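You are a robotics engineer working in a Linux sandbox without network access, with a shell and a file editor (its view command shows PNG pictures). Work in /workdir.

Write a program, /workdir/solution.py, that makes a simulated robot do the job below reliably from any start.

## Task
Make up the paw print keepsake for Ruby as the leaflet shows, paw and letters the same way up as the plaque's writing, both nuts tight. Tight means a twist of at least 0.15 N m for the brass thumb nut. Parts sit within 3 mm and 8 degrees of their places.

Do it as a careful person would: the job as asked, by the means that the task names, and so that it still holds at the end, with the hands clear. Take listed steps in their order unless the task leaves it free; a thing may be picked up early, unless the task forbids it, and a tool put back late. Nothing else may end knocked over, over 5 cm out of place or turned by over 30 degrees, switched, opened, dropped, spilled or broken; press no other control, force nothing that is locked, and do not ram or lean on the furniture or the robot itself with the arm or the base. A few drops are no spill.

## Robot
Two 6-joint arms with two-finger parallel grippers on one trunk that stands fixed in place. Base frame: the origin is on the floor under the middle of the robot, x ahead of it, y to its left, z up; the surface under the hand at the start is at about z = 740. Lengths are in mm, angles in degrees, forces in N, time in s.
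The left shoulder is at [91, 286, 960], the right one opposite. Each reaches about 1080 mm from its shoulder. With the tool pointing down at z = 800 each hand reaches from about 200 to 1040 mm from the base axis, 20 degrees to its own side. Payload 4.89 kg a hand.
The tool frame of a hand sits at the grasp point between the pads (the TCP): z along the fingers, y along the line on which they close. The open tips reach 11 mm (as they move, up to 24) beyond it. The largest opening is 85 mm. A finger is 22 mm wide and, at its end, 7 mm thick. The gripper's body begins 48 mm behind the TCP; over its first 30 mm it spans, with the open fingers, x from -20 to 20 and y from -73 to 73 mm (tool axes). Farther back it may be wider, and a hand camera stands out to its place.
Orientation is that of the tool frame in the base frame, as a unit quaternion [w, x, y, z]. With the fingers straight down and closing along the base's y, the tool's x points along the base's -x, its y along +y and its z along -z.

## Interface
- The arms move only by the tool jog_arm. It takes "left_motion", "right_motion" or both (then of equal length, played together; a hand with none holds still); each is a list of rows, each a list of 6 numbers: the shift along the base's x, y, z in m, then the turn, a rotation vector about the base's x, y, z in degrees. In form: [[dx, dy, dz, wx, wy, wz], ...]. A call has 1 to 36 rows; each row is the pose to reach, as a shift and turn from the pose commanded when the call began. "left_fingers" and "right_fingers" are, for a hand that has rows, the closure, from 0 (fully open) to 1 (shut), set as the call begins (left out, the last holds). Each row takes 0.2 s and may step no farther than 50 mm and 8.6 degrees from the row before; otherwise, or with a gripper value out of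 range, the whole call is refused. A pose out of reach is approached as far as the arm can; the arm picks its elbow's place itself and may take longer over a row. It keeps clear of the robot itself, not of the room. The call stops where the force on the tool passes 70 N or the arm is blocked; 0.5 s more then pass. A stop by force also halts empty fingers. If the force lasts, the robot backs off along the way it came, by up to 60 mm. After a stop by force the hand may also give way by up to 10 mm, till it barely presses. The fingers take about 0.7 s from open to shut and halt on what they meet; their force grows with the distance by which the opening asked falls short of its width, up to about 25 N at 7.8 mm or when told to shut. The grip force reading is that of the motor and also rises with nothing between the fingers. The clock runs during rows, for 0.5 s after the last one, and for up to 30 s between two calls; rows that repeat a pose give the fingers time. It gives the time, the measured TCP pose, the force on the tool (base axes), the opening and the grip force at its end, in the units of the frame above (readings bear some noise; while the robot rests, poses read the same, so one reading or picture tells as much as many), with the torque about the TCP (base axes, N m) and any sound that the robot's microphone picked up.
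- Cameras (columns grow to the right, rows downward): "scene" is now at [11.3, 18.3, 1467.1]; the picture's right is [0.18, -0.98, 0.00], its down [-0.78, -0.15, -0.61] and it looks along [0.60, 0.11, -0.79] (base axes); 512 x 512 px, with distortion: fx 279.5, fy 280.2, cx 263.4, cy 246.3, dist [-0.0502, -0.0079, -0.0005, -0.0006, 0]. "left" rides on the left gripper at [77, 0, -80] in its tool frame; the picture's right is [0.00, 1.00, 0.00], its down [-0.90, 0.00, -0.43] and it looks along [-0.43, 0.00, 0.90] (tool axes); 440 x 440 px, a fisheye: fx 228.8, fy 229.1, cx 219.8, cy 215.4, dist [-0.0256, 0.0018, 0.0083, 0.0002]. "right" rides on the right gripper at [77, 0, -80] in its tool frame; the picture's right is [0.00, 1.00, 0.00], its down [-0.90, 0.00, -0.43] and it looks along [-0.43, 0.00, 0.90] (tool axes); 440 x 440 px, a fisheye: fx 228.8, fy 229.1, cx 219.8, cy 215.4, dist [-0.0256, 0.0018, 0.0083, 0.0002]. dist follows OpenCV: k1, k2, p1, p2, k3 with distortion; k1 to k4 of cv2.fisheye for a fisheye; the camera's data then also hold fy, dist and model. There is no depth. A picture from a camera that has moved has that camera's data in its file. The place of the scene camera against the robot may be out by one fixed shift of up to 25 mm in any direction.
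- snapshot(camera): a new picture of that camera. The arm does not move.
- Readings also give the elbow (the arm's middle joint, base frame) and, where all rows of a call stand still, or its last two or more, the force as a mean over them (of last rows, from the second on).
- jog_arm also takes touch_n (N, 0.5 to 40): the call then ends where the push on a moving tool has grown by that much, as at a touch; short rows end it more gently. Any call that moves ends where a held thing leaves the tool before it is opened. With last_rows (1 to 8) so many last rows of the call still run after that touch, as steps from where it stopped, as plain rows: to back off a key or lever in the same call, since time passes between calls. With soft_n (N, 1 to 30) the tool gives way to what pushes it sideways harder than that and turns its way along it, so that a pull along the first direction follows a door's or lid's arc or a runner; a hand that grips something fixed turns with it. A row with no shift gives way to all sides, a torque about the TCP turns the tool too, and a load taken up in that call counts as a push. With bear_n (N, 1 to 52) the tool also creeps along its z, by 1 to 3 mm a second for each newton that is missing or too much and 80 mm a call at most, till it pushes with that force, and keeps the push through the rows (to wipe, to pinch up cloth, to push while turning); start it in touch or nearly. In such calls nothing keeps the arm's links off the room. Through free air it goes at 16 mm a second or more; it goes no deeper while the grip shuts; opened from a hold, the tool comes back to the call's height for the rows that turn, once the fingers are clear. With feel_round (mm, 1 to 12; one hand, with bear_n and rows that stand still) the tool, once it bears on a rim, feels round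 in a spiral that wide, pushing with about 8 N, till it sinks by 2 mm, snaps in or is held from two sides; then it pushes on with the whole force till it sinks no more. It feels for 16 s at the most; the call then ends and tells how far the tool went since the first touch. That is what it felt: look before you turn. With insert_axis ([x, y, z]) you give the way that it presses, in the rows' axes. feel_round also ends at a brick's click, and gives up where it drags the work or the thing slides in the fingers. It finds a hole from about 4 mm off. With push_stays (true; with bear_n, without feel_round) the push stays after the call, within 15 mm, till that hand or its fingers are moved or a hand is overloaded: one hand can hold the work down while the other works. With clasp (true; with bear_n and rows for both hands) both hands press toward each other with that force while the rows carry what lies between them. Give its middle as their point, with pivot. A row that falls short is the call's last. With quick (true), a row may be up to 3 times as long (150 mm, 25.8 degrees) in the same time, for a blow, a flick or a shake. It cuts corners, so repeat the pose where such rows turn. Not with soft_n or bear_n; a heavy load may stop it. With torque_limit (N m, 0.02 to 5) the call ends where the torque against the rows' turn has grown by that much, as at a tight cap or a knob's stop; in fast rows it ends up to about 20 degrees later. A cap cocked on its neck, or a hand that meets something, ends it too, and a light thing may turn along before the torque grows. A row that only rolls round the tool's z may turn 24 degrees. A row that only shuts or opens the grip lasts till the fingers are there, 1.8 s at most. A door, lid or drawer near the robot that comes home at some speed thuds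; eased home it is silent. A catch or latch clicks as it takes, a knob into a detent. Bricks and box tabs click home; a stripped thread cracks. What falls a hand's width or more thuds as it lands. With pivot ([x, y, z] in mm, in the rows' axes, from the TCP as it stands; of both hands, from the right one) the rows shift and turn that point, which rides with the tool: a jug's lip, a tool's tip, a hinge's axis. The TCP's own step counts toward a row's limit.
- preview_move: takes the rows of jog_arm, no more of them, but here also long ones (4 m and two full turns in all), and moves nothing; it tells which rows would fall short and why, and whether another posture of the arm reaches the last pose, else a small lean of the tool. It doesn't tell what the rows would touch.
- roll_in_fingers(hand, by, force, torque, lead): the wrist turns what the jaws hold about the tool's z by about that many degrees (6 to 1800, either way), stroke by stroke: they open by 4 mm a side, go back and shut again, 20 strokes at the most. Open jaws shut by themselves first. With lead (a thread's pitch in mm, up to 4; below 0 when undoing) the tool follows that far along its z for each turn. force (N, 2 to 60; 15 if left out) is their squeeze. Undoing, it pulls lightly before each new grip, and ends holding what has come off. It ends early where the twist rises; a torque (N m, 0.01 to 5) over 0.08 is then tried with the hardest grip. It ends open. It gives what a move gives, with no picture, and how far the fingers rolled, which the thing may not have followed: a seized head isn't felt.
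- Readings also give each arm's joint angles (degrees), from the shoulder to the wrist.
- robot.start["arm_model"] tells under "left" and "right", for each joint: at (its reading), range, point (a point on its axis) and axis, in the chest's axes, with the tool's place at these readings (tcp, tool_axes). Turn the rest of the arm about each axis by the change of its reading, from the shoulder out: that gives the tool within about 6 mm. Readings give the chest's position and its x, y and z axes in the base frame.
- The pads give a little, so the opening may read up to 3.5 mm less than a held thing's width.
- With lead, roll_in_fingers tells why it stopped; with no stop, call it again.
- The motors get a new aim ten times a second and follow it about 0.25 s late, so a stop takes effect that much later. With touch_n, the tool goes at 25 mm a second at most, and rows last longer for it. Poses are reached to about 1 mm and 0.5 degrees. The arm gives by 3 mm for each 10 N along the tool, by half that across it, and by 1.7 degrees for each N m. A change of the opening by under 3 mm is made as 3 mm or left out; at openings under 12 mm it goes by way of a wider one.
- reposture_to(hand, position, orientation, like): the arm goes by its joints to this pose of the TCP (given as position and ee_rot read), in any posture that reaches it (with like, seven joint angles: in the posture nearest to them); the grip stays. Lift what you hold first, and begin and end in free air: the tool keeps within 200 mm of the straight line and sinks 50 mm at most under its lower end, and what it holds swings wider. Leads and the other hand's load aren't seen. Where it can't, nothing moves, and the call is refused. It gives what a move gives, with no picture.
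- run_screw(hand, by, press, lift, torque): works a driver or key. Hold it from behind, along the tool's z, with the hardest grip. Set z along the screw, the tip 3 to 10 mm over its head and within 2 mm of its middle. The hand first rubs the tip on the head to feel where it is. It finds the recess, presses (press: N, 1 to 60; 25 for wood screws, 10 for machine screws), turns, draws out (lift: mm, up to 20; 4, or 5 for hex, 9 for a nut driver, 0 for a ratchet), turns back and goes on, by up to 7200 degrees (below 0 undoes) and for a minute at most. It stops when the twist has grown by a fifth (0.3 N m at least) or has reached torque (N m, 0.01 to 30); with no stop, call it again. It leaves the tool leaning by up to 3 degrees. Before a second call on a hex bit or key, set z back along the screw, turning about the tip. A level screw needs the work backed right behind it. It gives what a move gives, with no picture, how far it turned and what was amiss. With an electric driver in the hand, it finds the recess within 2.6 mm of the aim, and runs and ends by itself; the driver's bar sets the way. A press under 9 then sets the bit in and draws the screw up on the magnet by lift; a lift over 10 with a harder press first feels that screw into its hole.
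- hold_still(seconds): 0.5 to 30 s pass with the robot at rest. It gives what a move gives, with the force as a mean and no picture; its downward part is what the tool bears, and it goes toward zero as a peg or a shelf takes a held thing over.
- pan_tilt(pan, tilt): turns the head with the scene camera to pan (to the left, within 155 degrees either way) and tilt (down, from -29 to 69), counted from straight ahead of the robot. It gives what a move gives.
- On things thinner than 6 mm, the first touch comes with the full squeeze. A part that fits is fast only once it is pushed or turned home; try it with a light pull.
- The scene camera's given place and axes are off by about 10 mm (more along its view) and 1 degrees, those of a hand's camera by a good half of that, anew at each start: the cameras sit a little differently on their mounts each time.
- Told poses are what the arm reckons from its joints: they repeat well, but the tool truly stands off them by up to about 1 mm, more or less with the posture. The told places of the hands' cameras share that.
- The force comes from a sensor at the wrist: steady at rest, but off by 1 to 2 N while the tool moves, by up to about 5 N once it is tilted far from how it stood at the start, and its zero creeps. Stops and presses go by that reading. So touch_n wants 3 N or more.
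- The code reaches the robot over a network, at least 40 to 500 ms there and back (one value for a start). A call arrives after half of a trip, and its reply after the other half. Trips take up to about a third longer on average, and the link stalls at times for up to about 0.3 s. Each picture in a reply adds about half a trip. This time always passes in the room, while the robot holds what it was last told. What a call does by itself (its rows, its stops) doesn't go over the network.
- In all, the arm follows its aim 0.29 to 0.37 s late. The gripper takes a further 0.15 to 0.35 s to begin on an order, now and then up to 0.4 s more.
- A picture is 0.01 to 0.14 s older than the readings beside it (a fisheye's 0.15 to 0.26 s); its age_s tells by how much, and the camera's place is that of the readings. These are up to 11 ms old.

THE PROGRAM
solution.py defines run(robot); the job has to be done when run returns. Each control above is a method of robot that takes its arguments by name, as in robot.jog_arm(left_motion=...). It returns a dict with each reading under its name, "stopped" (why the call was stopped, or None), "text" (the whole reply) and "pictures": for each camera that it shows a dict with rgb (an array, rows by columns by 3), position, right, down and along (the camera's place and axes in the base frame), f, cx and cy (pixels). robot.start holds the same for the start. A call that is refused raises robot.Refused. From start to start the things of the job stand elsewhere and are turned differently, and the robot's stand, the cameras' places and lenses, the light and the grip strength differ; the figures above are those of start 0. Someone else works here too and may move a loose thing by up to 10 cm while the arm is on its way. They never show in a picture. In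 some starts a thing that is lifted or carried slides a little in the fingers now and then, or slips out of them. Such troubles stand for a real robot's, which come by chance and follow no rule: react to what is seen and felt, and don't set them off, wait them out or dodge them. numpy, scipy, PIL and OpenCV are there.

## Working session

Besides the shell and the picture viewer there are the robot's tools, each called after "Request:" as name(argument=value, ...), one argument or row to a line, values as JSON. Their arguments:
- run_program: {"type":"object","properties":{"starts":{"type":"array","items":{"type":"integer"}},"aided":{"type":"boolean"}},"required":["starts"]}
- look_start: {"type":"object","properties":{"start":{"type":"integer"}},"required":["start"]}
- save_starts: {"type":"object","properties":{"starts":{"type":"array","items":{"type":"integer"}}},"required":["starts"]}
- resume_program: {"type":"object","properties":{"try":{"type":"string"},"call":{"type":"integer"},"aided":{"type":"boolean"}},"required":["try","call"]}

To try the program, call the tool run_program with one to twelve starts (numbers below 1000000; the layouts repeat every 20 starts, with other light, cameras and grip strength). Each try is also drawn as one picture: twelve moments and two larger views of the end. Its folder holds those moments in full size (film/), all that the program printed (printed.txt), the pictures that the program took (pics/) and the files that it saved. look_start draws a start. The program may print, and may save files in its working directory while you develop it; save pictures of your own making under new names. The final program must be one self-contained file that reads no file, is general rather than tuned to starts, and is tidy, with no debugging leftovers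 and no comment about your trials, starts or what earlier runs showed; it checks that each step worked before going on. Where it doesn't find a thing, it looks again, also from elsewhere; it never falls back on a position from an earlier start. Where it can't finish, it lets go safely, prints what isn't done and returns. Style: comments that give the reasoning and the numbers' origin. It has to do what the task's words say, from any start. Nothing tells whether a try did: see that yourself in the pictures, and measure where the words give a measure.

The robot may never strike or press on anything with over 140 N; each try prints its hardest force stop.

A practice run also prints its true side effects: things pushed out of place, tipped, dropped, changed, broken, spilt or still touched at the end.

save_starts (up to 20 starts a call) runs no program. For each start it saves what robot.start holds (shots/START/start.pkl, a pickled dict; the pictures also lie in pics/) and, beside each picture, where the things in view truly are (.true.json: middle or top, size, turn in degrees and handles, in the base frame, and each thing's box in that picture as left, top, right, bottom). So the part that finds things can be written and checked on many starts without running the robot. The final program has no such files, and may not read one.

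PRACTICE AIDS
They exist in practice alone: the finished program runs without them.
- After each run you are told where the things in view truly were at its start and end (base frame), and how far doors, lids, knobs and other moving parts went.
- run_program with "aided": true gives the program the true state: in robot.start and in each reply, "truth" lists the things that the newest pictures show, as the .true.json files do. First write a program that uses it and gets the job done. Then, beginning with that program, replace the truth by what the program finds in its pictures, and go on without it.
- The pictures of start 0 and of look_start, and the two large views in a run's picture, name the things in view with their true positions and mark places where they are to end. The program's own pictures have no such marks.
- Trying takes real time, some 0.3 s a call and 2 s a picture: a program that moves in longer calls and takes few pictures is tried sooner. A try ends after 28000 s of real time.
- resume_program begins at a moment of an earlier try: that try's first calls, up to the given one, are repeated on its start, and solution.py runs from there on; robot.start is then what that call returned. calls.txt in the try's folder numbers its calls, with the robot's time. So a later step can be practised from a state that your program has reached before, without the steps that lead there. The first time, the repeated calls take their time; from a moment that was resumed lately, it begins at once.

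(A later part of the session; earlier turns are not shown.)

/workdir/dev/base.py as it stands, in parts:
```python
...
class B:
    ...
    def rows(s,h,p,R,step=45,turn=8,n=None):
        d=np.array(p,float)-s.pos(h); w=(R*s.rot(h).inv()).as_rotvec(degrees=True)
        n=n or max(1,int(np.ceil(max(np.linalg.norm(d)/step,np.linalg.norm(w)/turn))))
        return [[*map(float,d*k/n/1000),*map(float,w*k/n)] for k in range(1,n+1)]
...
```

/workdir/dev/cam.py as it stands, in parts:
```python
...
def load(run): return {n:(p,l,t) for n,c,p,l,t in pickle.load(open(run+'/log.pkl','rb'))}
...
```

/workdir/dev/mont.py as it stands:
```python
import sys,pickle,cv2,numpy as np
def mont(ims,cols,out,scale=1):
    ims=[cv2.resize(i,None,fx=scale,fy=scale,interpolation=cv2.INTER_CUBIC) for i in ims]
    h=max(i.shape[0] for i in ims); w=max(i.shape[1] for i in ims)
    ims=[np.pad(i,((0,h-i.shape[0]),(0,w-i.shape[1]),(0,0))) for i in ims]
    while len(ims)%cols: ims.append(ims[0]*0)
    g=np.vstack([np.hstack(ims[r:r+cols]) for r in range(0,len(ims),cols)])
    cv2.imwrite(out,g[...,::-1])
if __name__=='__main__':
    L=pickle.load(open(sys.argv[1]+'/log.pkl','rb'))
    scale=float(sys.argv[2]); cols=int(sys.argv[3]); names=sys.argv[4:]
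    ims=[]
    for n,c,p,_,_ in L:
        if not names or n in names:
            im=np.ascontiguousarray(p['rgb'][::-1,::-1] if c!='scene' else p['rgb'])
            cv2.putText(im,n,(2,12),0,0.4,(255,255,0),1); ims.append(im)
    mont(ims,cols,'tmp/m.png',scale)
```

```bash
cd /workdir; mkdir -p src; cat > src/10_geometry.py <<'EOF'
import cv2
import numpy as np
from scipy import ndimage
from scipy.optimize import least_squares
from scipy.spatial.transform import Rotation


# ---------------------------------------------------------------------------
# Poses. A pose is [x, y, z, yaw, lean, roll] in mm and degrees. A thing's own
# frame has its origin in the middle of its top face, x along its writing and z
# up. A hand's own frame has its origin at the TCP, x the way its camera looks
# and z up along the wrist; lean swings the fingertips toward that x.
# ---------------------------------------------------------------------------

FLIP = np.diag([-1.0, 1.0, -1.0])  # between the tool's axes and a hand's own


def pose(x, y, z, yaw=0.0, lean=0.0, roll=0.0):
    return np.array([x, y, z, yaw, lean, roll], float)


def axes(p):
    return Rotation.from_euler("ZYX", [p[3], -p[4], p[5]], degrees=True).as_matrix()


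def pose_from(position, matrix):
    yaw, pitch, roll = Rotation.from_matrix(matrix).as_euler("ZYX", degrees=True)
    return pose(*position, yaw, -pitch, roll)


def to_base(p, points):
    return p[:3] + np.asarray(points, float) @ axes(p).T


def to_own(p, points):
    return (np.asarray(points, float) - p[:3]) @ axes(p)


def compose(a, b):
    return pose_from(to_base(a, b[:3]), axes(a) @ axes(b))


def inverse(p):
    return pose_from(to_own(p, np.zeros(3)), axes(p).T)


def raised(p, dz):
    return p + pose(0, 0, dz)


def wrap(angle, period=360.0):
    return (angle + period / 2) % period - period / 2


def apart(a, b):
    """Level distance between two places."""
    return float(np.hypot(a[0] - b[0], a[1] - b[1]))


def unit(v):
    return v / np.maximum(np.linalg.norm(v, axis=-1, keepdims=True), 1e-9)


def tip_reach(gap):
    """How far the fingertips stand beyond the TCP. They swing on 57 mm links:
    11 mm when open and 24 mm when shut, as the robot's data say."""
    return np.sqrt(57.0 ** 2 - (gap / 2 - 6) ** 2) - 32.4


class Trouble(Exception):
    """A step did not work out; the text says which."""

EOF
cat > src/20_view.py <<'EOF'

# ---------------------------------------------------------------------------
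# Pictures
# ---------------------------------------------------------------------------

# A hand camera's nominal place and axes (right, down, along) in the hand's frame.
CAMERA_AT = np.array([-77.0, 0.0, 80.0])
CAMERA_AXES = FLIP @ Rotation.from_euler("ZX", [90, -25.5], degrees=True).as_matrix()


class View:
    """A picture with its lens. `mount` is how the camera truly sits against its
    told place (mm and degrees, in its own axes); `gap` is the hand's opening."""

    def __init__(self, picture, mount=None, gap=None):
        self.lens, self.gap = picture, gap
        self.rgb = picture["rgb"].astype(np.float32)
        u, _, vt = np.linalg.svd(np.column_stack([picture[k] for k in ("right", "down", "along")]))
        self.told_axes, self.told_eye = u @ vt, np.array(picture["position"], float)
        hand_axes = self.told_axes @ CAMERA_AXES.T
        self.hand = pose_from(self.told_eye - hand_axes @ CAMERA_AT, hand_axes)
        self.set_mount(np.zeros(6) if mount is None else mount)

    def set_mount(self, mount):
        self.eye = self.told_eye + self.told_axes @ mount[:3]
        self.axes = self.told_axes @ Rotation.from_rotvec(mount[3:], degrees=True).as_matrix()

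    def project(self, points):
        """Pixels of points in the base frame, by OpenCV's two lens models."""
        x, y, z = np.moveaxis((np.asarray(points, float) - self.eye) @ self.axes, -1, 0)
        k = self.lens["dist"]
        if self.lens["model"] == "fisheye":
            r = np.hypot(x, y) + 1e-9
            t = np.minimum(np.arctan2(r, z), 1.5)
            gain = t * np.polyval([k[3], k[2], k[1], k[0], 1], t * t) / r
            u, v = gain * x, gain * y
        else:
            x, y = (np.clip(c / np.maximum(z, 1e-6), -1.3, 1.3) for c in (x, y))
            r2 = x * x + y * y
            gain = np.polyval([k[4], k[1], k[0], 1], r2)
            u = x * gain + 2 * k[2] * x * y + k[3] * (r2 + 2 * x * x)
            v = y * gain + 2 * k[3] * x * y + k[2] * (r2 + 2 * y * y)
        return np.stack([self.lens["f"] * u + self.lens["cx"], self.lens["fy"] * v + self.lens["cy"]], -1)

    def sample(self, pixels):
        pixels = pixels.astype(np.float32)
        return np.maximum(cv2.remap(self.rgb, pixels[..., 0], pixels[..., 1], cv2.INTER_CUBIC), 1)

    def sees(self, points):
        """Which points lie in the picture and clear of the camera's own gripper."""
        pixels = self.project(points)
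        size = np.array(self.rgb.shape[1::-1])
        seen = np.all((pixels > 4) & (pixels < size - 5), axis=-1)
        if self.gap is None:
            return seen
        seen &= np.linalg.norm(pixels - size / 2, axis=-1) < 250  # the fisheye's lit circle
        eye, ends = to_own(self.hand, self.eye), to_own(self.hand, points)
        # Follow each ray through the slab that the 22 mm wide fingers take up.
        for x in (-12.0, 0.0, 12.0):
            share = (x - eye[0]) / np.maximum(ends[..., 0] - eye[0], 1e-6)
            y = np.abs(eye[1] + share * (ends[..., 1] - eye[1])) - self.gap / 2
            z = eye[2] + share * (ends[..., 2] - eye[2]) + tip_reach(self.gap)
            pad = (z > -1.5) & (y > -1) & (y < 10 + 0.35 * z)
            links = (z > 33) & (y > -10) & (y < 65) | (z > 58) & (y < 65)
            seen &= ~((share < 1) & (pad | links))
        return seen


class Plan:
    """A picture redrawn as seen from straight above, true at the height of `at`."""

    def __init__(self, view, at, half, cell):
        self.at, self.cell = at, cell
        self.x, self.y = np.meshgrid(*(np.arange(-round(h / cell), round(h / cell) + 1) * cell for h in half))
        points = to_base(at, np.stack([self.x, self.y, 0 * self.x], -1))
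        self.rgb, self.seen = view.sample(view.project(points)), view.sees(points)

    def place(self, column, row):
        return to_base(self.at, [self.x[0, 0] + column * self.cell, self.y[0, 0] + row * self.cell, 0])


def light(rgb):
    return rgb.mean(-1)


def warmth(rgb):
    """Log of red over blue: about 0 on a tray, 0.25 on the table, 0.7 on oak,
    over 1 on brass, in light and in shade alike."""
    return np.log((rgb[..., 0] + 4) / (rgb[..., 2] + 4))


# ---------------------------------------------------------------------------
# Fitting a thing's known edges to a picture
# ---------------------------------------------------------------------------

class Edges:
    """Points along edges in a thing's frame, with level normals, and a `signal`
    of the colours that falls by `least` a pixel or more along the normal."""

    def __init__(self, points, normals, signal, least):
        self.points, self.normals, self.signal, self.least = points, normals, signal, least

    def only(self, keep):
        return Edges(self.points[keep], self.normals[keep], self.signal, self.least)


def ring(radius, z=0.0, x=0.0, count=48):
    angle = np.arange(count) * 2 * np.pi / count
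    normals = np.column_stack([np.cos(angle), np.sin(angle), 0 * angle])
    return radius * normals + [x, 0, z], normals


def polygon(corners, step, trim=0.0, z=0.0):
    """Points and outward normals along a polygon given counter-clockwise."""
    corners = np.asarray(corners, float)
    points, normals = [], []
    for a, b in zip(corners, np.roll(corners, -1, 0)):
        length, along = np.linalg.norm(b - a), unit(b - a)
        count = max(1, round((length - 2 * trim) / step))
        for s in trim + (np.arange(count) + 0.5) / count * (length - 2 * trim):
            points.append([*(a + s * along), z])
            normals.append([along[1], -along[0], 0])
    return np.array(points), np.array(normals)


def rectangle(half_x, half_y, step, trim, z=0.0, x=0.0):
    corners = [(x - half_x, -half_y), (x + half_x, -half_y), (x + half_x, half_y), (x - half_x, half_y)]
    return polygon(corners, step, trim, z)


def facing(eye, points, normals):
    """Tangent of the angle at which an upright wall under each point shows to the
    eye; below 0 the wall is turned away and the point lies on the skyline."""
    rays = eye - points
    return (rays * normals).sum(-1) / np.maximum(rays[..., 2], 1)


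def trace(view, at, edges, reach):
    """Look up to `reach` pixels across each edge point for the steepest fall of
    its signal. Gives the points found, their pixels and the normals there."""
    points = to_base(at, edges.points)
    pixels = view.project(points)
    along = unit(view.project(to_base(at, edges.points + 0.1 * np.cross([0, 0, 1], edges.normals))) - pixels)
    across = np.column_stack([-along[:, 1], along[:, 0]])
    across *= np.sign(((view.project(to_base(at, edges.points + 0.1 * edges.normals)) - pixels) * across).sum(1))[:, None]
    steps = np.arange(-reach - 2, reach + 2.01, 0.25)
    line = pixels[:, None] + steps[:, None] * across[:, None]
    colours = sum(view.sample(line + side * along[:, None]) for side in (-0.8, 0, 0.8)) / 3
    fall = -4 * ndimage.gaussian_filter1d(edges.signal(colours), 2, axis=1, order=1)[:, 7:-7]
    best = fall[:, 1:-1].argmax(1) + 1
    before, peak, after = (fall[np.arange(len(best)), best + i] for i in (-1, 0, 1))
    offset = steps[7:-7][best] + 0.125 * np.clip((before - after) / np.minimum(before - 2 * peak + after, -1e-9), -1, 1)
    found = (peak > edges.least) & (peak >= np.maximum(before, after))
    return edges.points[found], (pixels + offset[:, None] * across)[found], across[found]


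def trace_all(view, at, shape, reach):
    """Trace the visible part of `shape`, a function of the eye's place in the
    thing's frame. Also tells how many points were looked for."""
    groups = [e.only(view.sees(to_base(at, e.points))) for e in shape(to_own(at, view.eye))]
    traced = [trace(view, at, e, reach) for e in groups if len(e.points)]
    empty = (np.zeros((0, 3)), np.zeros((0, 2)), np.zeros((0, 2)))
    return [np.concatenate(c) for c in zip(empty, *traced)], sum(len(e.points) for e in groups)


def misses(view, at, traced):
    points, pixels, normals = traced
    return ((view.project(to_base(at, points)) - pixels) * normals).sum(1)


def fit(view, shape, at, free=(0, 1, 3), reaches=(4, 2, 1.5)):
    """Move the pose `at` in its `free` figures till the shape lies on the picture's
    edges. Gives the pose and the share of its edge points within 0.8 pixels."""
    at, free = at.copy(), list(free)
    for reach in reaches:
        traced, sought = trace_all(view, at, shape, reach)
        if len(traced[0]) < 12:
            return at, 0.0

        def errors(values):
            at[free] = values
            return misses(view, at, traced)

        left = errors(least_squares(errors, at[free], loss="cauchy", f_scale=max(0.4, reach / 4)).x)
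    return at, float(np.sum(np.abs(left) < 0.8)) / sought

EOF
cat > src/30_plaque.py <<'EOF'

# ---------------------------------------------------------------------------
# The plaque. Sizes are in mm, measured in calibrated hand-camera pictures.
# ---------------------------------------------------------------------------

TABLE_Z = 740.0
PLAQUE_HALF, PLAQUE_THICK = (135.0, 48.0), 20.0
POCKET_DEPTH, ROUND_RADIUS, SQUARE_HALF = 6.0, 28.6, 12.55  # 0.6 mm of play a side
POCKET_X = {"paw": -66.0, "R": -12.0, "U": 19.0, "B": 50.0, "Y": 81.0}
STUD_X, STUD_HEIGHT = (-114.5, 114.5), 33.0


def shade(rgb):
    """Brightness against that at the start of each line."""
    return light(rgb) / light(rgb[:, :4]).mean(1, keepdims=True)


def oakness(rgb):
    """Linear in the colours, so that blur does not shift the edge: 0 on the table."""
    return (rgb[..., 0] - 1.3 * rgb[..., 2]) / light(rgb).mean(1, keepdims=True)


def plaque_shape(empty):
    """The plaque's skyline and the rims of the pockets that are `empty`."""
    outline, outward = rectangle(*PLAQUE_HALF, 4, 7)
    rims = [ring(ROUND_RADIUS, x=POCKET_X[name]) if name == "paw"
            else rectangle(SQUARE_HALF, SQUARE_HALF, 2.7, 3, x=POCKET_X[name]) for name in empty]

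    def shape(eye):
        slope = facing(eye, outline, outward)
        # The top's edge is rounded by 1.5 mm, which draws a slanted skyline inward.
        inset = 1.5 * (1 - np.hypot(1, slope) - slope)
        groups = [Edges(outline - inset[:, None] * outward, outward, oakness, 0.03).only(slope < 0)]
        for points, normals in rims:
            slope = facing(eye, points, -normals)
            # A wall seen edge-on is a hairline whose two sides run together.
            groups.append(Edges(points, -normals, shade, 0.04).only((slope > 0.25) | (slope < -0.05)))
        return groups
    return shape


def calibrate(views, at, shape):
    """How a hand camera truly sits, from views of the plaque at several turns of
    the wrist. Gives the mount, the plaque's pose and the worst view's share of
    edge points within 0.8 pixels."""
    # The told place is good to about 5 mm and 0.5 degrees; the table to about 1 mm.
    spread = np.array([5, 5, 5, 0.5, 0.5, 0.5])
    values = np.r_[np.zeros(6), at[:4]]

    def errors(values, traces):
        for view in views:
            view.set_mount(values[:6])
        return [misses(view, pose(*values[6:]), traced) for view, (traced, _) in zip(views, traces)]

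    def total(values, traces):
        return np.concatenate(errors(values, traces) + [values[:6] / spread, [values[8] - at[2]]])

    bare = plaque_shape(())
    for outline, reach in ((bare, 16), (bare, 10), (bare, 5), (shape, 3), (shape, 1.5), (shape, 1.5)):
        errors(values, [])
        traces = [trace_all(view, pose(*values[6:]), outline, reach) for view in views]
        values = least_squares(total, values, args=(traces,), loss="soft_l1", f_scale=0.4).x
    shares = [np.sum(np.abs(left) < 0.8) / max(sought, 1) for left, (_, sought) in zip(errors(values, traces), traces)]
    return values[:6], pose(*values[6:]), min(shares)

EOF
cat > src/50_hand.py <<'EOF'

# ---------------------------------------------------------------------------
# A hand
# ---------------------------------------------------------------------------

class Hand:
    """One arm with its gripper and camera. Its poses are in the frame of the
    camera's told places, so that what it sees and where it goes share one error."""

    def __init__(self, robot, side):
        self.robot, self.side, self.reply = robot, side, robot.start
        self.mount = np.zeros(6)
        self.bias = np.zeros(3)  # the position reading less the place that the camera tells
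        self.adopt(robot.start["pictures"][side])
        self.aim = self.pose  # the commanded pose, from which a call's rows count

    def reading(self, name):
        return self.reply[f"{self.side}_{name}"]

    @property
    def gap(self):
        return self.reading("finger_gap")

    @property
    def pose(self):
        w, x, y, z = self.reading("ee_rot")
        return pose_from(self.reading("position") - self.bias, Rotation.from_quat([x, y, z, w]).as_matrix() @ FLIP)

    def adopt(self, picture):
        view = View(picture, self.mount, self.gap)
        self.bias = self.reading("position") - view.hand[:3]
        return view

    def look(self):
        return self.adopt(self.robot.snapshot(camera=self.side)["pictures"][self.side])

    def row(self, target):
        turn = Rotation.from_matrix(axes(target) @ axes(self.aim).T).as_rotvec(degrees=True)
        return [float(v) for v in (*(target[:3] - self.aim[:3]) / 1000, *turn)]

    def reaches(self, target):
        reply = self.robot.preview_move(**{f"{self.side}_motion": [self.row(target)]})
        return "every row is in reach" in reply["text"]

    def play(self, poses, **options):
        """Run through poses, 0.2 s each. Gives why the call stopped, or None."""
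        self.reply = self.robot.jog_arm(**{f"{self.side}_motion": [self.row(p) for p in poses]}, **options)
        stopped = self.reply["stopped"]
        self.aim = self.pose if stopped or "bear_n" in options else poses[-1].copy()
        return stopped

    def go(self, target, step=40.0, rest=1, **options):
        """Move straight to a pose, by `step` mm or 7 degrees a row at the most, easing
        in and out. Yaw runs through 0, never round the back, where the wrist ends."""
        start, way = self.aim, target - self.aim
        count = int(np.ceil(max(np.linalg.norm(way[:3]) / step, np.linalg.norm(way[3:]) / 7, 0.01)))
        pace = np.ones(1) if count == 1 else np.r_[0.4, np.ones(count - 1), 0.6, 0.25]
        poses = [start + share * way for share in np.cumsum(pace) / pace.sum()] + [target] * rest
        for i in range(0, len(poses), 24):  # 24 rows stay under half a turn
            stopped = self.play(poses[i:i + 24], **options)
            if stopped:
                return stopped
        return None

    def set_gap(self, gap):
        self.play([self.aim] * 3, **{f"{self.side}_fingers": float(np.clip(1 - gap / 85, 0, 1))})

    def settle(self, target, within=0.2):
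        """Come to a pose more exactly than one move does, by going on by what is missing."""
        self.go(target, step=10)
        for _ in range(5):
            error = target - self.pose
            if apart(error, (0, 0)) < within and np.abs(error[3:]).max() < 0.2:
                break
            self.aim = target - 0.8 * error
            self.go(target)

EOF
cat > dev/hooks.py <<'EOF'

import pickle, time
np.set_printoptions(precision=2, suppress=True, linewidth=200)
LOG = []
def things(rep, name): return [t for t in rep['truth'] if name in t['name']]
def keep(name, hand, view, **extra):
    LOG.append(dict(name=name, pic=view.lens, gap=view.gap, mount=hand.mount.copy(), side=hand.side, **extra))
    pickle.dump(LOG, open('log.pkl', 'wb'))
    return view
def show(h, tag=''):
    r = h.reply
    print(tag, 't', r['t'], h.side, h.pose, 'F', h.reading('force'), 'T', h.reading('torque'), 'gap', h.gap, h.reading('gripper_force'), 'stop:', r['stopped'], [l for l in r['text'].split('\n') if not l.startswith(('left', 'right', 't:', 'chest', 'head', 'stopped'))])
def tpose(t): return pose(*t['centre'][:2], t['foot_top_z'][1], t['yaw'])
EOF
cat > dev/e4.py <<'EOF'
def calib(h, at):
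    views=[]
    c=at[:2]
    for dx,yaw,lean in ((-20,-90,0),(-20,0,0),(-40,0,20),(-20,90,0)):
        h.go(pose(c[0]+dx,c[1],860,yaw,lean),rest=2); views.append(keep('cal',h,h.look()))
    t=time.time(); h.mount,at,q=calibrate(views,at,plaque_shape(POCKET_X)); print('cal',h.mount,at,q,time.time()-t)
    return at
def run(robot):
    L,R=Hand(robot,'left'),Hand(robot,'right')
    t=things(robot.start,'oak')[0]; at=tpose(t); at[2]=760
    at=calib(L,at)
    L.go(pose(*L.aim[:2],860,0))
    # pinch the wall and bring the plaque in
    yaw=at[3] if abs(wrap(at[3]))<100 else wrap(at[3]+180)
    grip=compose(at,pose(19,30.3,0)); grip[3]=yaw
    L.go(raised(grip,70)); L.set_gap(45); L.go(raised(grip,30)); 
    print(L.go(raised(grip,19.5),step=3,touch_n=4)); L.set_gap(0); show(L,'pinch')
    rel=compose(inverse(at),L.aim)
    for goal in (pose(590,at[1],760,at[3]),pose(590,60,760,-90)):
        L.go(compose(goal,rel),step=20); show(L,'drag'); print(things(L.reply,'oak'))
    L.set_gap(45); L.go(raised(L.aim,70)); L.set_gap(85)
    at=calib(L,goal)
    L.go(pose(*L.aim[:2],860,0))
    for name in ('paw','red','yellow','green','blue'):
        p=tpose(things(robot.start,name)[0])
        for yaw in (90,0,-90,-170):
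            L.go(pose(*to_base(pose(*p[:3],yaw),[45,0,45]),yaw)); keep(name,L,L.look(),at=p)
        L.go(pose(*L.aim[:3],-90))
    L.go(pose(700,450,900,0))
    at=calib(R,at)
    R.go(pose(*R.aim[:2],860,0))
    for name in ('spacer','nut','pane'):
        p=tpose(things(robot.start,name)[0])
        for yaw in (90,0,-90,-140):
            R.go(pose(*to_base(pose(*p[:3],yaw),[0 if name=='pane' else 45,0,55]),yaw)); keep(name,R,R.look(),at=p)
        R.go(pose(*R.aim[:3],0))
EOF
cat src/*.py dev/hooks.py dev/e4.py > solution.py
```

```text
(no output)
```

Request:
run_program(
  starts=[1],
  aided=true,
)

```text
start 1: the program ran to its end; ended at 252 s after 114 calls; force stops 0; side effects: none; picture: runs/005_start1/film.png
truly, at the start (base frame, mm): oak plaque middle [826.0, 102.0, 767.0], turned -87.0 degrees; paw cast middle [905.0, 420.0, 752.0], turned -90.0 degrees; red letter block middle [790.0, 320.0, 753.0], turned -82.0 degrees; yellow letter block middle [795.0, 442.0, 753.0], turned -96.0 degrees; green letter block middle [900.0, 322.0, 753.0], turned -100.0 degrees; blue letter block middle [820.0, 380.0, 753.0], turned -85.0 degrees; acrylic pane middle [909.0, -241.0, 758.0], turned -88.0 degrees; spacer sleeve middle [799.0, -151.0, 752.0], turned -88.0 degrees; spacer sleeve middle [801.0, -211.0, 752.0], turned -88.0 degrees; brass thumb nut middle [804.0, -276.0, 751.0], turned -88.0 degrees; brass thumb nut middle [806.0, -337.0, 751.0], turned -88.0 degrees; keepsake parts tray middle [847.0, -244.0, 747.0], turned -88.0 degrees; keepsake parts tray middle [850.0, 380.0, 746.0], turned -90.0 degrees
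truly, at the end (base frame, mm): oak plaque middle [591.0, 59.0, 767.0], turned -90.0 degrees; paw cast middle [905.0, 420.0, 752.0], turned -90.0 degrees; red letter block middle [790.0, 320.0, 753.0], turned -82.0 degrees; yellow letter block middle [795.0, 442.0, 753.0], turned -96.0 degrees; green letter block middle [900.0, 322.0, 753.0], turned -100.0 degrees; blue letter block middle [820.0, 380.0, 753.0], turned -85.0 degrees; acrylic pane middle [909.0, -241.0, 758.0], turned -88.0 degrees; spacer sleeve middle [799.0, -151.0, 752.0], turned -88.0 degrees; spacer sleeve middle [801.0, -211.0, 752.0], turned -88.0 degrees; brass thumb nut middle [804.0, -276.0, 751.0], turned -88.0 degrees; brass thumb nut middle [806.0, -337.0, 751.0], turned -88.0 degrees; keepsake parts tray middle [847.0, -244.0, 747.0], turned -88.0 degrees; keepsake parts tray middle [850.0, 380.0, 746.0], turned -90.0 degrees; teal t-shirt middle [684.0, 696.0, 786.0], its own corners (two of the hem, then the upper outer ends) [[641.0, 597.0, 742.0], [660.0, 630.0, 741.0], [724.0, 599.0, 770.0], [710.0, 600.0, 744.0]], the middle of its top edge [706.0, 755.0, 819.0], 13% lying open; keepsake leaflet middle [1105.0, 115.0, 873.0], turned -92.0 degrees
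cal [-4.03 -4.9   4.2  -0.27 -0.45  0.15] [825.43 102.66 760.15 -86.63   0.     0.  ] 0.9369747899159664 0.21040892601013184
None
pinch t 29.5 left [856.67  85.93 779.23 -86.35  -0.24   0.09] F [-1.3, 0.1, 1.5] T [0.08, 0.01, -0.02] gap 35.3 22.2 stop: None []
drag t 34.0 left [621.37  85.93 779.23 -86.44   0.09   0.24] F [0.0, -0.5, 0.5] T [0.01, -0.12, 0.0] gap 35.3 22.4 stop: None []
[{'name': 'oak plaque', 'centre': [591.0, 102.0, 768.0], 'size': [270.0, 96.0, 53.0], 'yaw': -86.0, 'tilt': 0, 'foot_top_z': [741.0, 795.0]}]
drag t 35.9 left [620.67  40.83 779.43 -89.92   0.32   0.16] F [0.7, 0.2, 0.2] T [-0.11, -0.02, 0.0] gap 35.3 22.2 stop: None []
[{'name': 'oak plaque', 'centre': [591.0, 59.0, 768.0], 'size': [270.0, 96.0, 53.0], 'yaw': -90.0, 'tilt': 0, 'foot_top_z': [741.0, 795.0]}]
cal [-4.29 -4.75  3.83 -0.3  -0.35 -0.05] [590.32  59.15 760.73 -89.63   0.     0.  ] 0.943089430894309 0.18670034408569336
cal [-3.15 -0.99 14.07 -0.08  0.15  0.06] [590.78  58.62 758.52 -90.08   0.     0.  ] 0.9004329004329005 0.19119524955749512
```

```bash
cd /workdir; cat > dev/lib.py <<'EOF'
import glob, pickle, json, os, sys
for f in sorted(glob.glob('/workdir/src/*.py')): exec(compile(open(f).read(), f, 'exec'))
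from mont import mont
np.set_printoptions(precision=2, suppress=True, linewidth=200)
def u8(a): return np.ascontiguousarray(np.clip(a,0,255).astype(np.uint8))
def log(run): return pickle.load(open(glob.glob(f'/workdir/runs/{run}*')[0]+'/log.pkl','rb'))
def V(e): return View(e['pic'],e['mount'],e['gap'])
def label(im,t):
    im=u8(im); cv2.putText(im,str(t),(2,12),0,0.45,(255,255,0),1); return im
EOF
cat > dev/t7.py <<'EOF'
from lib import *
L=log('005')
ims=[]
for name in ('paw','red','yellow','green','blue','spacer','nut'):
    for e in L:
        if e['name']==name:
            at=e['at'].copy(); h={'paw':32,'nut':20,'spacer':14}.get(name,16)
            if name=='nut': at[2]-=4
            p=Plan(V(e),at,(h,h),h/100); im=label(p.rgb[::-1],name); im[100,:]=im[100,:]//2+100; im[:,100]=im[:,100]//2+100; ims.append(im)
mont(ims,8,'tmp/m.png')
EOF
python3 dev/t7.py
```

```text
(no output)
```

View /workdir/tmp/m.png

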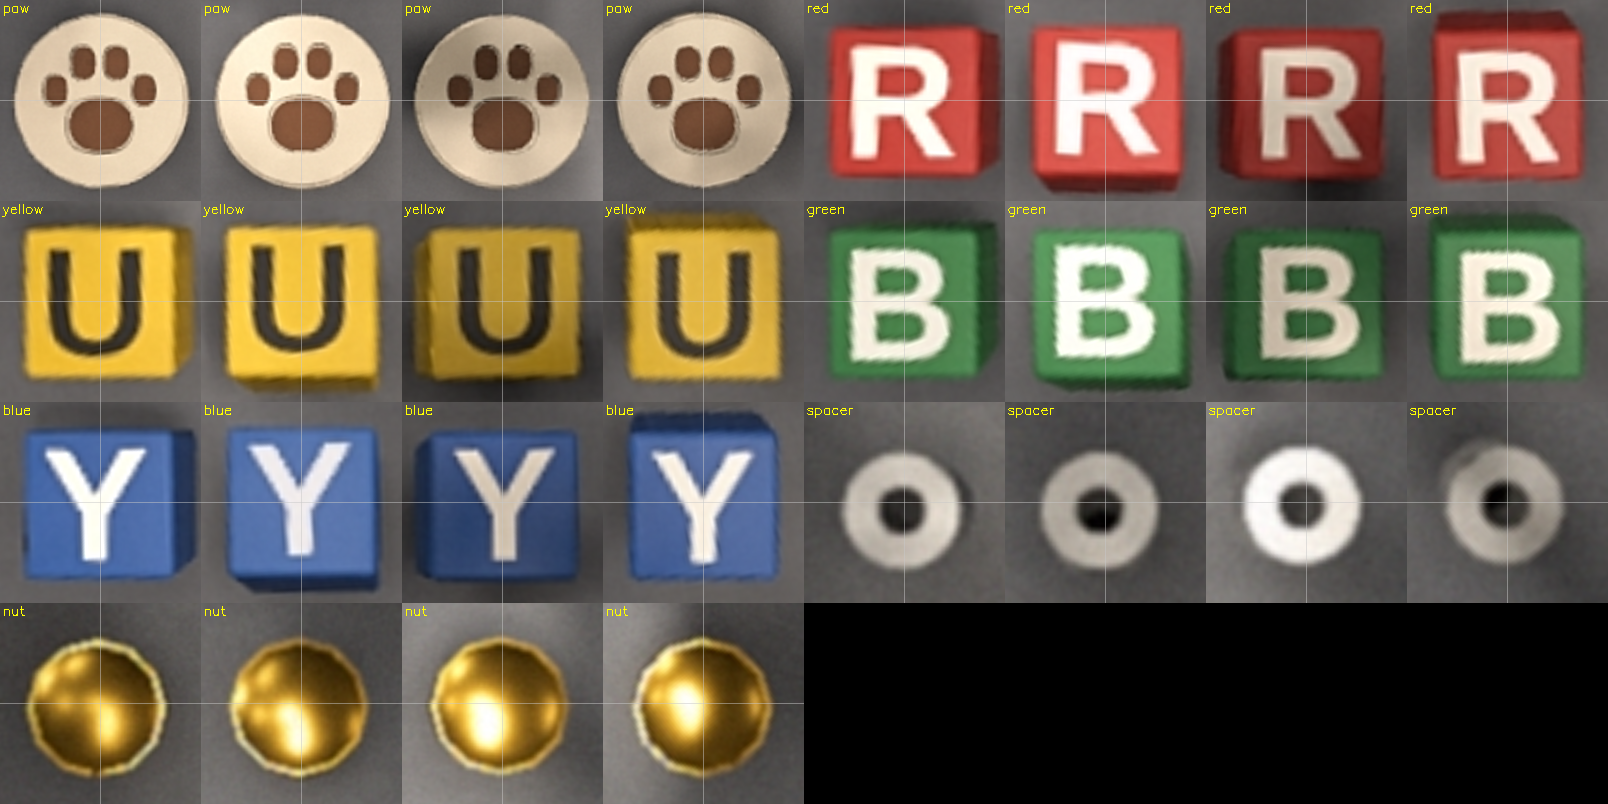

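```bash
cd /workdir; cat > dev/t8.py <<'EOF'
from lib import *
L=log('005'); out=[]
for name,ch in (('red',2),('yellow',0),('green',2),('blue',0)):
    E=[e for e in L if e['name']==name]; at=E[0]['at'].copy(); at[2]=763.5
    def norm(p):
        a=p.rgb[...,ch]; m=(abs(p.x)<10.5)&(abs(p.y)<10.5); lo,hi=np.percentile(a[m],[15,85]); a=np.clip((a-lo)/(hi-lo),0,1)
        return (1-a if name=='yellow' else a).astype(np.float32),m
    ref,m=norm(Plan(V(E[0]),at,(16,16),.1)); ats=[]
    for e in E:
        v=V(e)
        def r(q):
            a=at.copy(); a[[0,1,3]]+=q; return (ndimage.gaussian_filter(norm(Plan(v,a,(16,16),.1))[0]-ref,3))[m][::5]
        from scipy.optimize import minimize
        q=minimize(lambda q:(r(q)**2).sum(),np.zeros(3),method='Powell',options=dict(xtol=.02)).x; a=at.copy(); a[[0,1,3]]+=q; ats.append(a)
    # silhouettes
    P,N=rectangle(12,12,1,3); rows=[];b=[]
    for e,a in zip(E,ats):
        v=V(e); c=np.median(Plan(v,a,(11,11),.5).rgb[[0,-1]].reshape(-1,3),0); d=unit(c-c.mean())
        k=facing(to_own(a,v.eye),P,N)<-.1
        pts,px,n=trace(v,a,Edges(P[k],N[k],lambda c:c@d,2),3)
        for p,x,nn in zip(pts,px,n):
            NN=N[np.argmin(abs(P-p).sum(1))]; s=((v.project(to_base(a,p+NN))-v.project(to_base(a,p)))@nn)
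            b.append(((x-v.project(to_base(a,p)))@nn)/s); rows.append([NN[0],NN[1],p[0]*NN[1]-p[1]*NN[0],1])
    s=np.linalg.lstsq(np.array(rows),np.array(b),rcond=None)[0]; print(name,'centre,rot,grow',s[:2],np.degrees(s[2]),s[3],[ (a-at)[[0,1,3]] for a in ats])
    A=np.mean([norm(Plan(V(e),compose(a,pose(s[0],s[1],0,np.degrees(s[2]))),(11,11),.05))[0] for e,a in zip(E,ats)],0)
    cs,h=cv2.findContours((A>.5).astype(np.uint8),cv2.RETR_CCOMP,cv2.CHAIN_APPROX_NONE); im=cv2.cvtColor(u8(A*255),cv2.COLOR_GRAY2RGB)
    for c in cs:
        if len(c)<100: continue
        p=cv2.approxPolyDP(c,5,True); cv2.polylines(im,[p],True,(255,0,0),1); print('  ',[(round(x*.05-11,1),round(y*.05-11,1)) for x,y in p[:,0].tolist()])
    im=im[::-1].copy()
    for k in range(0,441,20): im[k,:,2]=255 if k%100==20 else im[k,:,2]//2+60; im[:,k,2]=255 if k%100==20 else im[:,k,2]//2+60
    out.append(im)
mont(out,4,'tmp/m.png')
for name,r,zs,sig,sg in (('paw',28,(761,),light,1),('spacer',8,(759,),light,1),('spacer',3.3,(759,),light,-1),('nut',13.3,(753,),lambda c:c[...,0]-c[...,2],1)):
    for e in [e for e in L if e['name']==name]:
        v=V(e); at=e['at'].copy(); at[2]=zs[0]; best=[]
        for rr in np.arange(r-1,r+1,.1):
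            P,N=ring(rr); a,q=fit(v,lambda eye:[Edges(P,sg*N,sig,2)],at,(0,1),(3,1.5)); tr,_=trace_all(v,a,lambda eye:[Edges(P,sg*N,sig,2)],1.5)
            best.append((abs(np.median(misses(v,a,tr))),rr,a,q))
        print(name,min(best,key=lambda b:b[0])[1:])
e=[e for e in L if e['name']=='paw']
A=np.mean([Plan(V(k),k['at']+pose(0,0,-1),(26,26),.2).rgb for k in e],0); n,lab,st,c=cv2.connectedComponentsWithStats((light(A)<130).astype(np.uint8))
for s,cc in zip(st,c): print(s[2:4]*.2,cc*.2-26,s[4]*.04)
EOF
python3 dev/t8.py
```

```text
red centre,rot,grow [-0.21 -0.25] 0.2511960249848742 -0.3605101817237387 [array([ 0., -0., -0.]), array([ 0.46, -0.38, -0.24]), array([-0.08, -0.8 ,  0.05]), array([-0.61, -0.42,  0.09])]
   [(-7.5, -8.6), (-7.9, -7.8), (-7.7, 8.5), (-7.0, 8.8), (2.2, 8.8), (4.7, 8.2), (5.7, 7.4), (7.1, 5.5), (7.3, 2.6), (6.6, 0.7), (4.3, -1.2), (4.0, -2.0), (7.9, -8.4), (6.8, -8.7), (4.0, -8.5), (-0.0, -2.3), (-3.3, -2.2), (-4.0, -2.9), (-4.1, -8.4), (-5.0, -8.8)]
   [(-4.0, 1.4), (-3.2, 0.9), (1.9, 1.1), (3.4, 2.3), (3.5, 4.2), (2.7, 5.2), (1.7, 5.6), (-3.5, 5.7), (-4.0, 5.1)]
yellow centre,rot,grow [-0.39 -0.3 ] 0.12844601804481037 -0.41111116662029334 [array([-0.,  0.,  0.]), array([ 0.45, -0.32,  0.14]), array([-0.06, -0.98,  0.01]), array([-0.41, -0.71,  0.05])]
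   [(-5.6, -6.9), (-6.9, -5.4), (-7.6, -3.1), (-7.5, 8.3), (-5.5, 8.6), (-4.4, 8.2), (-4.1, -3.3), (-3.4, -4.7), (-2.4, -5.5), (0.2, -5.8), (2.4, -4.9), (3.5, -3.0), (3.7, 8.0), (4.5, 8.6), (6.7, 8.5), (7.0, 7.9), (7.0, -2.2), (6.7, -4.1), (5.7, -6.0), (3.5, -7.7), (-0.1, -8.4), (-3.4, -8.1)]
green centre,rot,grow [-0.37 -0.49] 0.17522052813605404 -0.4965406797136083 [array([-0., -0., -0.]), array([ 0.26, -0.61,  0.02]), array([ 0.01, -1.01,  0.24]), array([-0.44, -0.81,  0.09])]
   [(-7.5, -8.6), (-7.8, -7.4), (-7.8, 8.5), (-7.2, 8.8), (0.9, 8.9), (3.8, 8.3), (5.1, 7.6), (6.2, 6.2), (6.7, 4.1), (6.2, 2.2), (4.7, 0.4), (6.6, -0.9), (7.6, -2.9), (7.6, -4.9), (6.6, -6.8), (4.9, -8.1), (2.1, -8.7)]
   [(-4.0, 2.0), (-3.6, 1.7), (1.4, 1.9), (2.7, 3.1), (2.6, 4.7), (1.1, 5.9), (-3.6, 5.9), (-4.1, 4.7)]
   [(-4.1, -5.3), (-3.2, -5.9), (2.0, -5.6), (3.3, -4.9), (3.8, -3.0), (2.9, -1.7), (1.8, -1.2), (-3.5, -1.1), (-4.1, -1.8)]
blue centre,rot,grow [-0.41 -0.42] 0.05139728771954352 -0.4288048404379838 [array([-0., -0.,  0.]), array([ 0.74, -0.41,  0.33]), array([ 0.11, -0.9 ,  0.09]), array([-0.25, -0.67,  0.08])]
   [(-1.8, -8.7), (-2.2, -7.9), (-2.3, -1.5), (-8.0, 7.9), (-8.0, 8.6), (-4.4, 8.6), (-0.8, 2.4), (-0.2, 2.1), (3.8, 8.7), (7.4, 8.9), (7.2, 7.7), (1.6, -1.7), (1.5, -8.3), (1.0, -8.8)]
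paw (np.float64(27.0), array([904.71, 420.66, 761.  , -90.  ,   0.  ,   0.  ]), 0.5)
paw (np.float64(27.70000000000001), array([904.55, 419.61, 761.  , -90.  ,   0.  ,   0.  ]), 0.9583333333333334)
paw (np.float64(27.60000000000001), array([904.66, 420.23, 761.  , -90.  ,   0.  ,   0.  ]), 0.9375)
paw (np.float64(27.70000000000001), array([905.25, 419.82, 761.  , -90.  ,   0.  ,   0.  ]), 0.9791666666666666)
spacer (np.float64(8.099999999999996), array([ 797.76, -150.42,  759.  ,  -88.  ,    0.  ,    0.  ]), 1.0)
spacer (np.float64(7.1), array([ 799.1 , -151.01,  759.  ,  -88.  ,    0.  ,    0.  ]), 0.4583333333333333)
spacer (np.float64(8.199999999999996), array([ 798.58, -150.59,  759.  ,  -88.  ,    0.  ,    0.  ]), 1.0)
spacer (np.float64(8.099999999999996), array([ 798.47, -150.85,  759.  ,  -88.  ,    0.  ,    0.  ]), 0.9583333333333334)
spacer (np.float64(3.3000000000000007), array([ 797.83, -150.49,  759.  ,  -88.  ,    0.  ,    0.  ]), 1.0)
spacer (np.float64(3.2000000000000006), array([ 798.1 , -150.17,  759.  ,  -88.  ,    0.  ,    0.  ]), 1.0)
spacer (np.float64(3.2000000000000006), array([ 798.56, -150.57,  759.  ,  -88.  ,    0.  ,    0.  ]), 1.0)
spacer (np.float64(3.3000000000000007), array([ 798.46, -150.93,  759.  ,  -88.  ,    0.  ,    0.  ]), 1.0)
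nut (np.float64(13.899999999999995), array([ 802.97, -275.12,  753.  ,  -88.  ,    0.  ,    0.  ]), 0.9166666666666666)
nut (np.float64(12.7), array([ 804.62, -276.25,  753.  ,  -88.  ,    0.  ,    0.  ]), 0.4791666666666667)
nut (np.float64(12.7), array([ 804.73, -276.16,  753.  ,  -88.  ,    0.  ,    0.  ]), 0.4583333333333333)
nut (np.float64(13.699999999999996), array([ 803.1 , -276.15,  753.  ,  -88.  ,    0.  ,    0.  ]), 0.7083333333333334)
[52.2 52.2] [ 0.11 -0.08] 1811.6000000000001
[15.6 16.2] [-21.63 -21.47] 91.60000000000001
[15.  14.8] [ 21.7  -21.77] 84.72
[20.2 17. ] [ 0.26 -7.8 ] 282.8
[ 7.8 10. ] [-14.02   3.26] 63.28
[7.6 9.8] [14.5   3.44] 62.64
[ 8.  10.6] [-5.21 12.05] 69.76
[ 8.  10.6] [ 5.52 12.11] 69.16
[16.4 17. ] [-21.43  21.32] 98.88
[15.8 15.4] [21.51 21.66] 90.4
```

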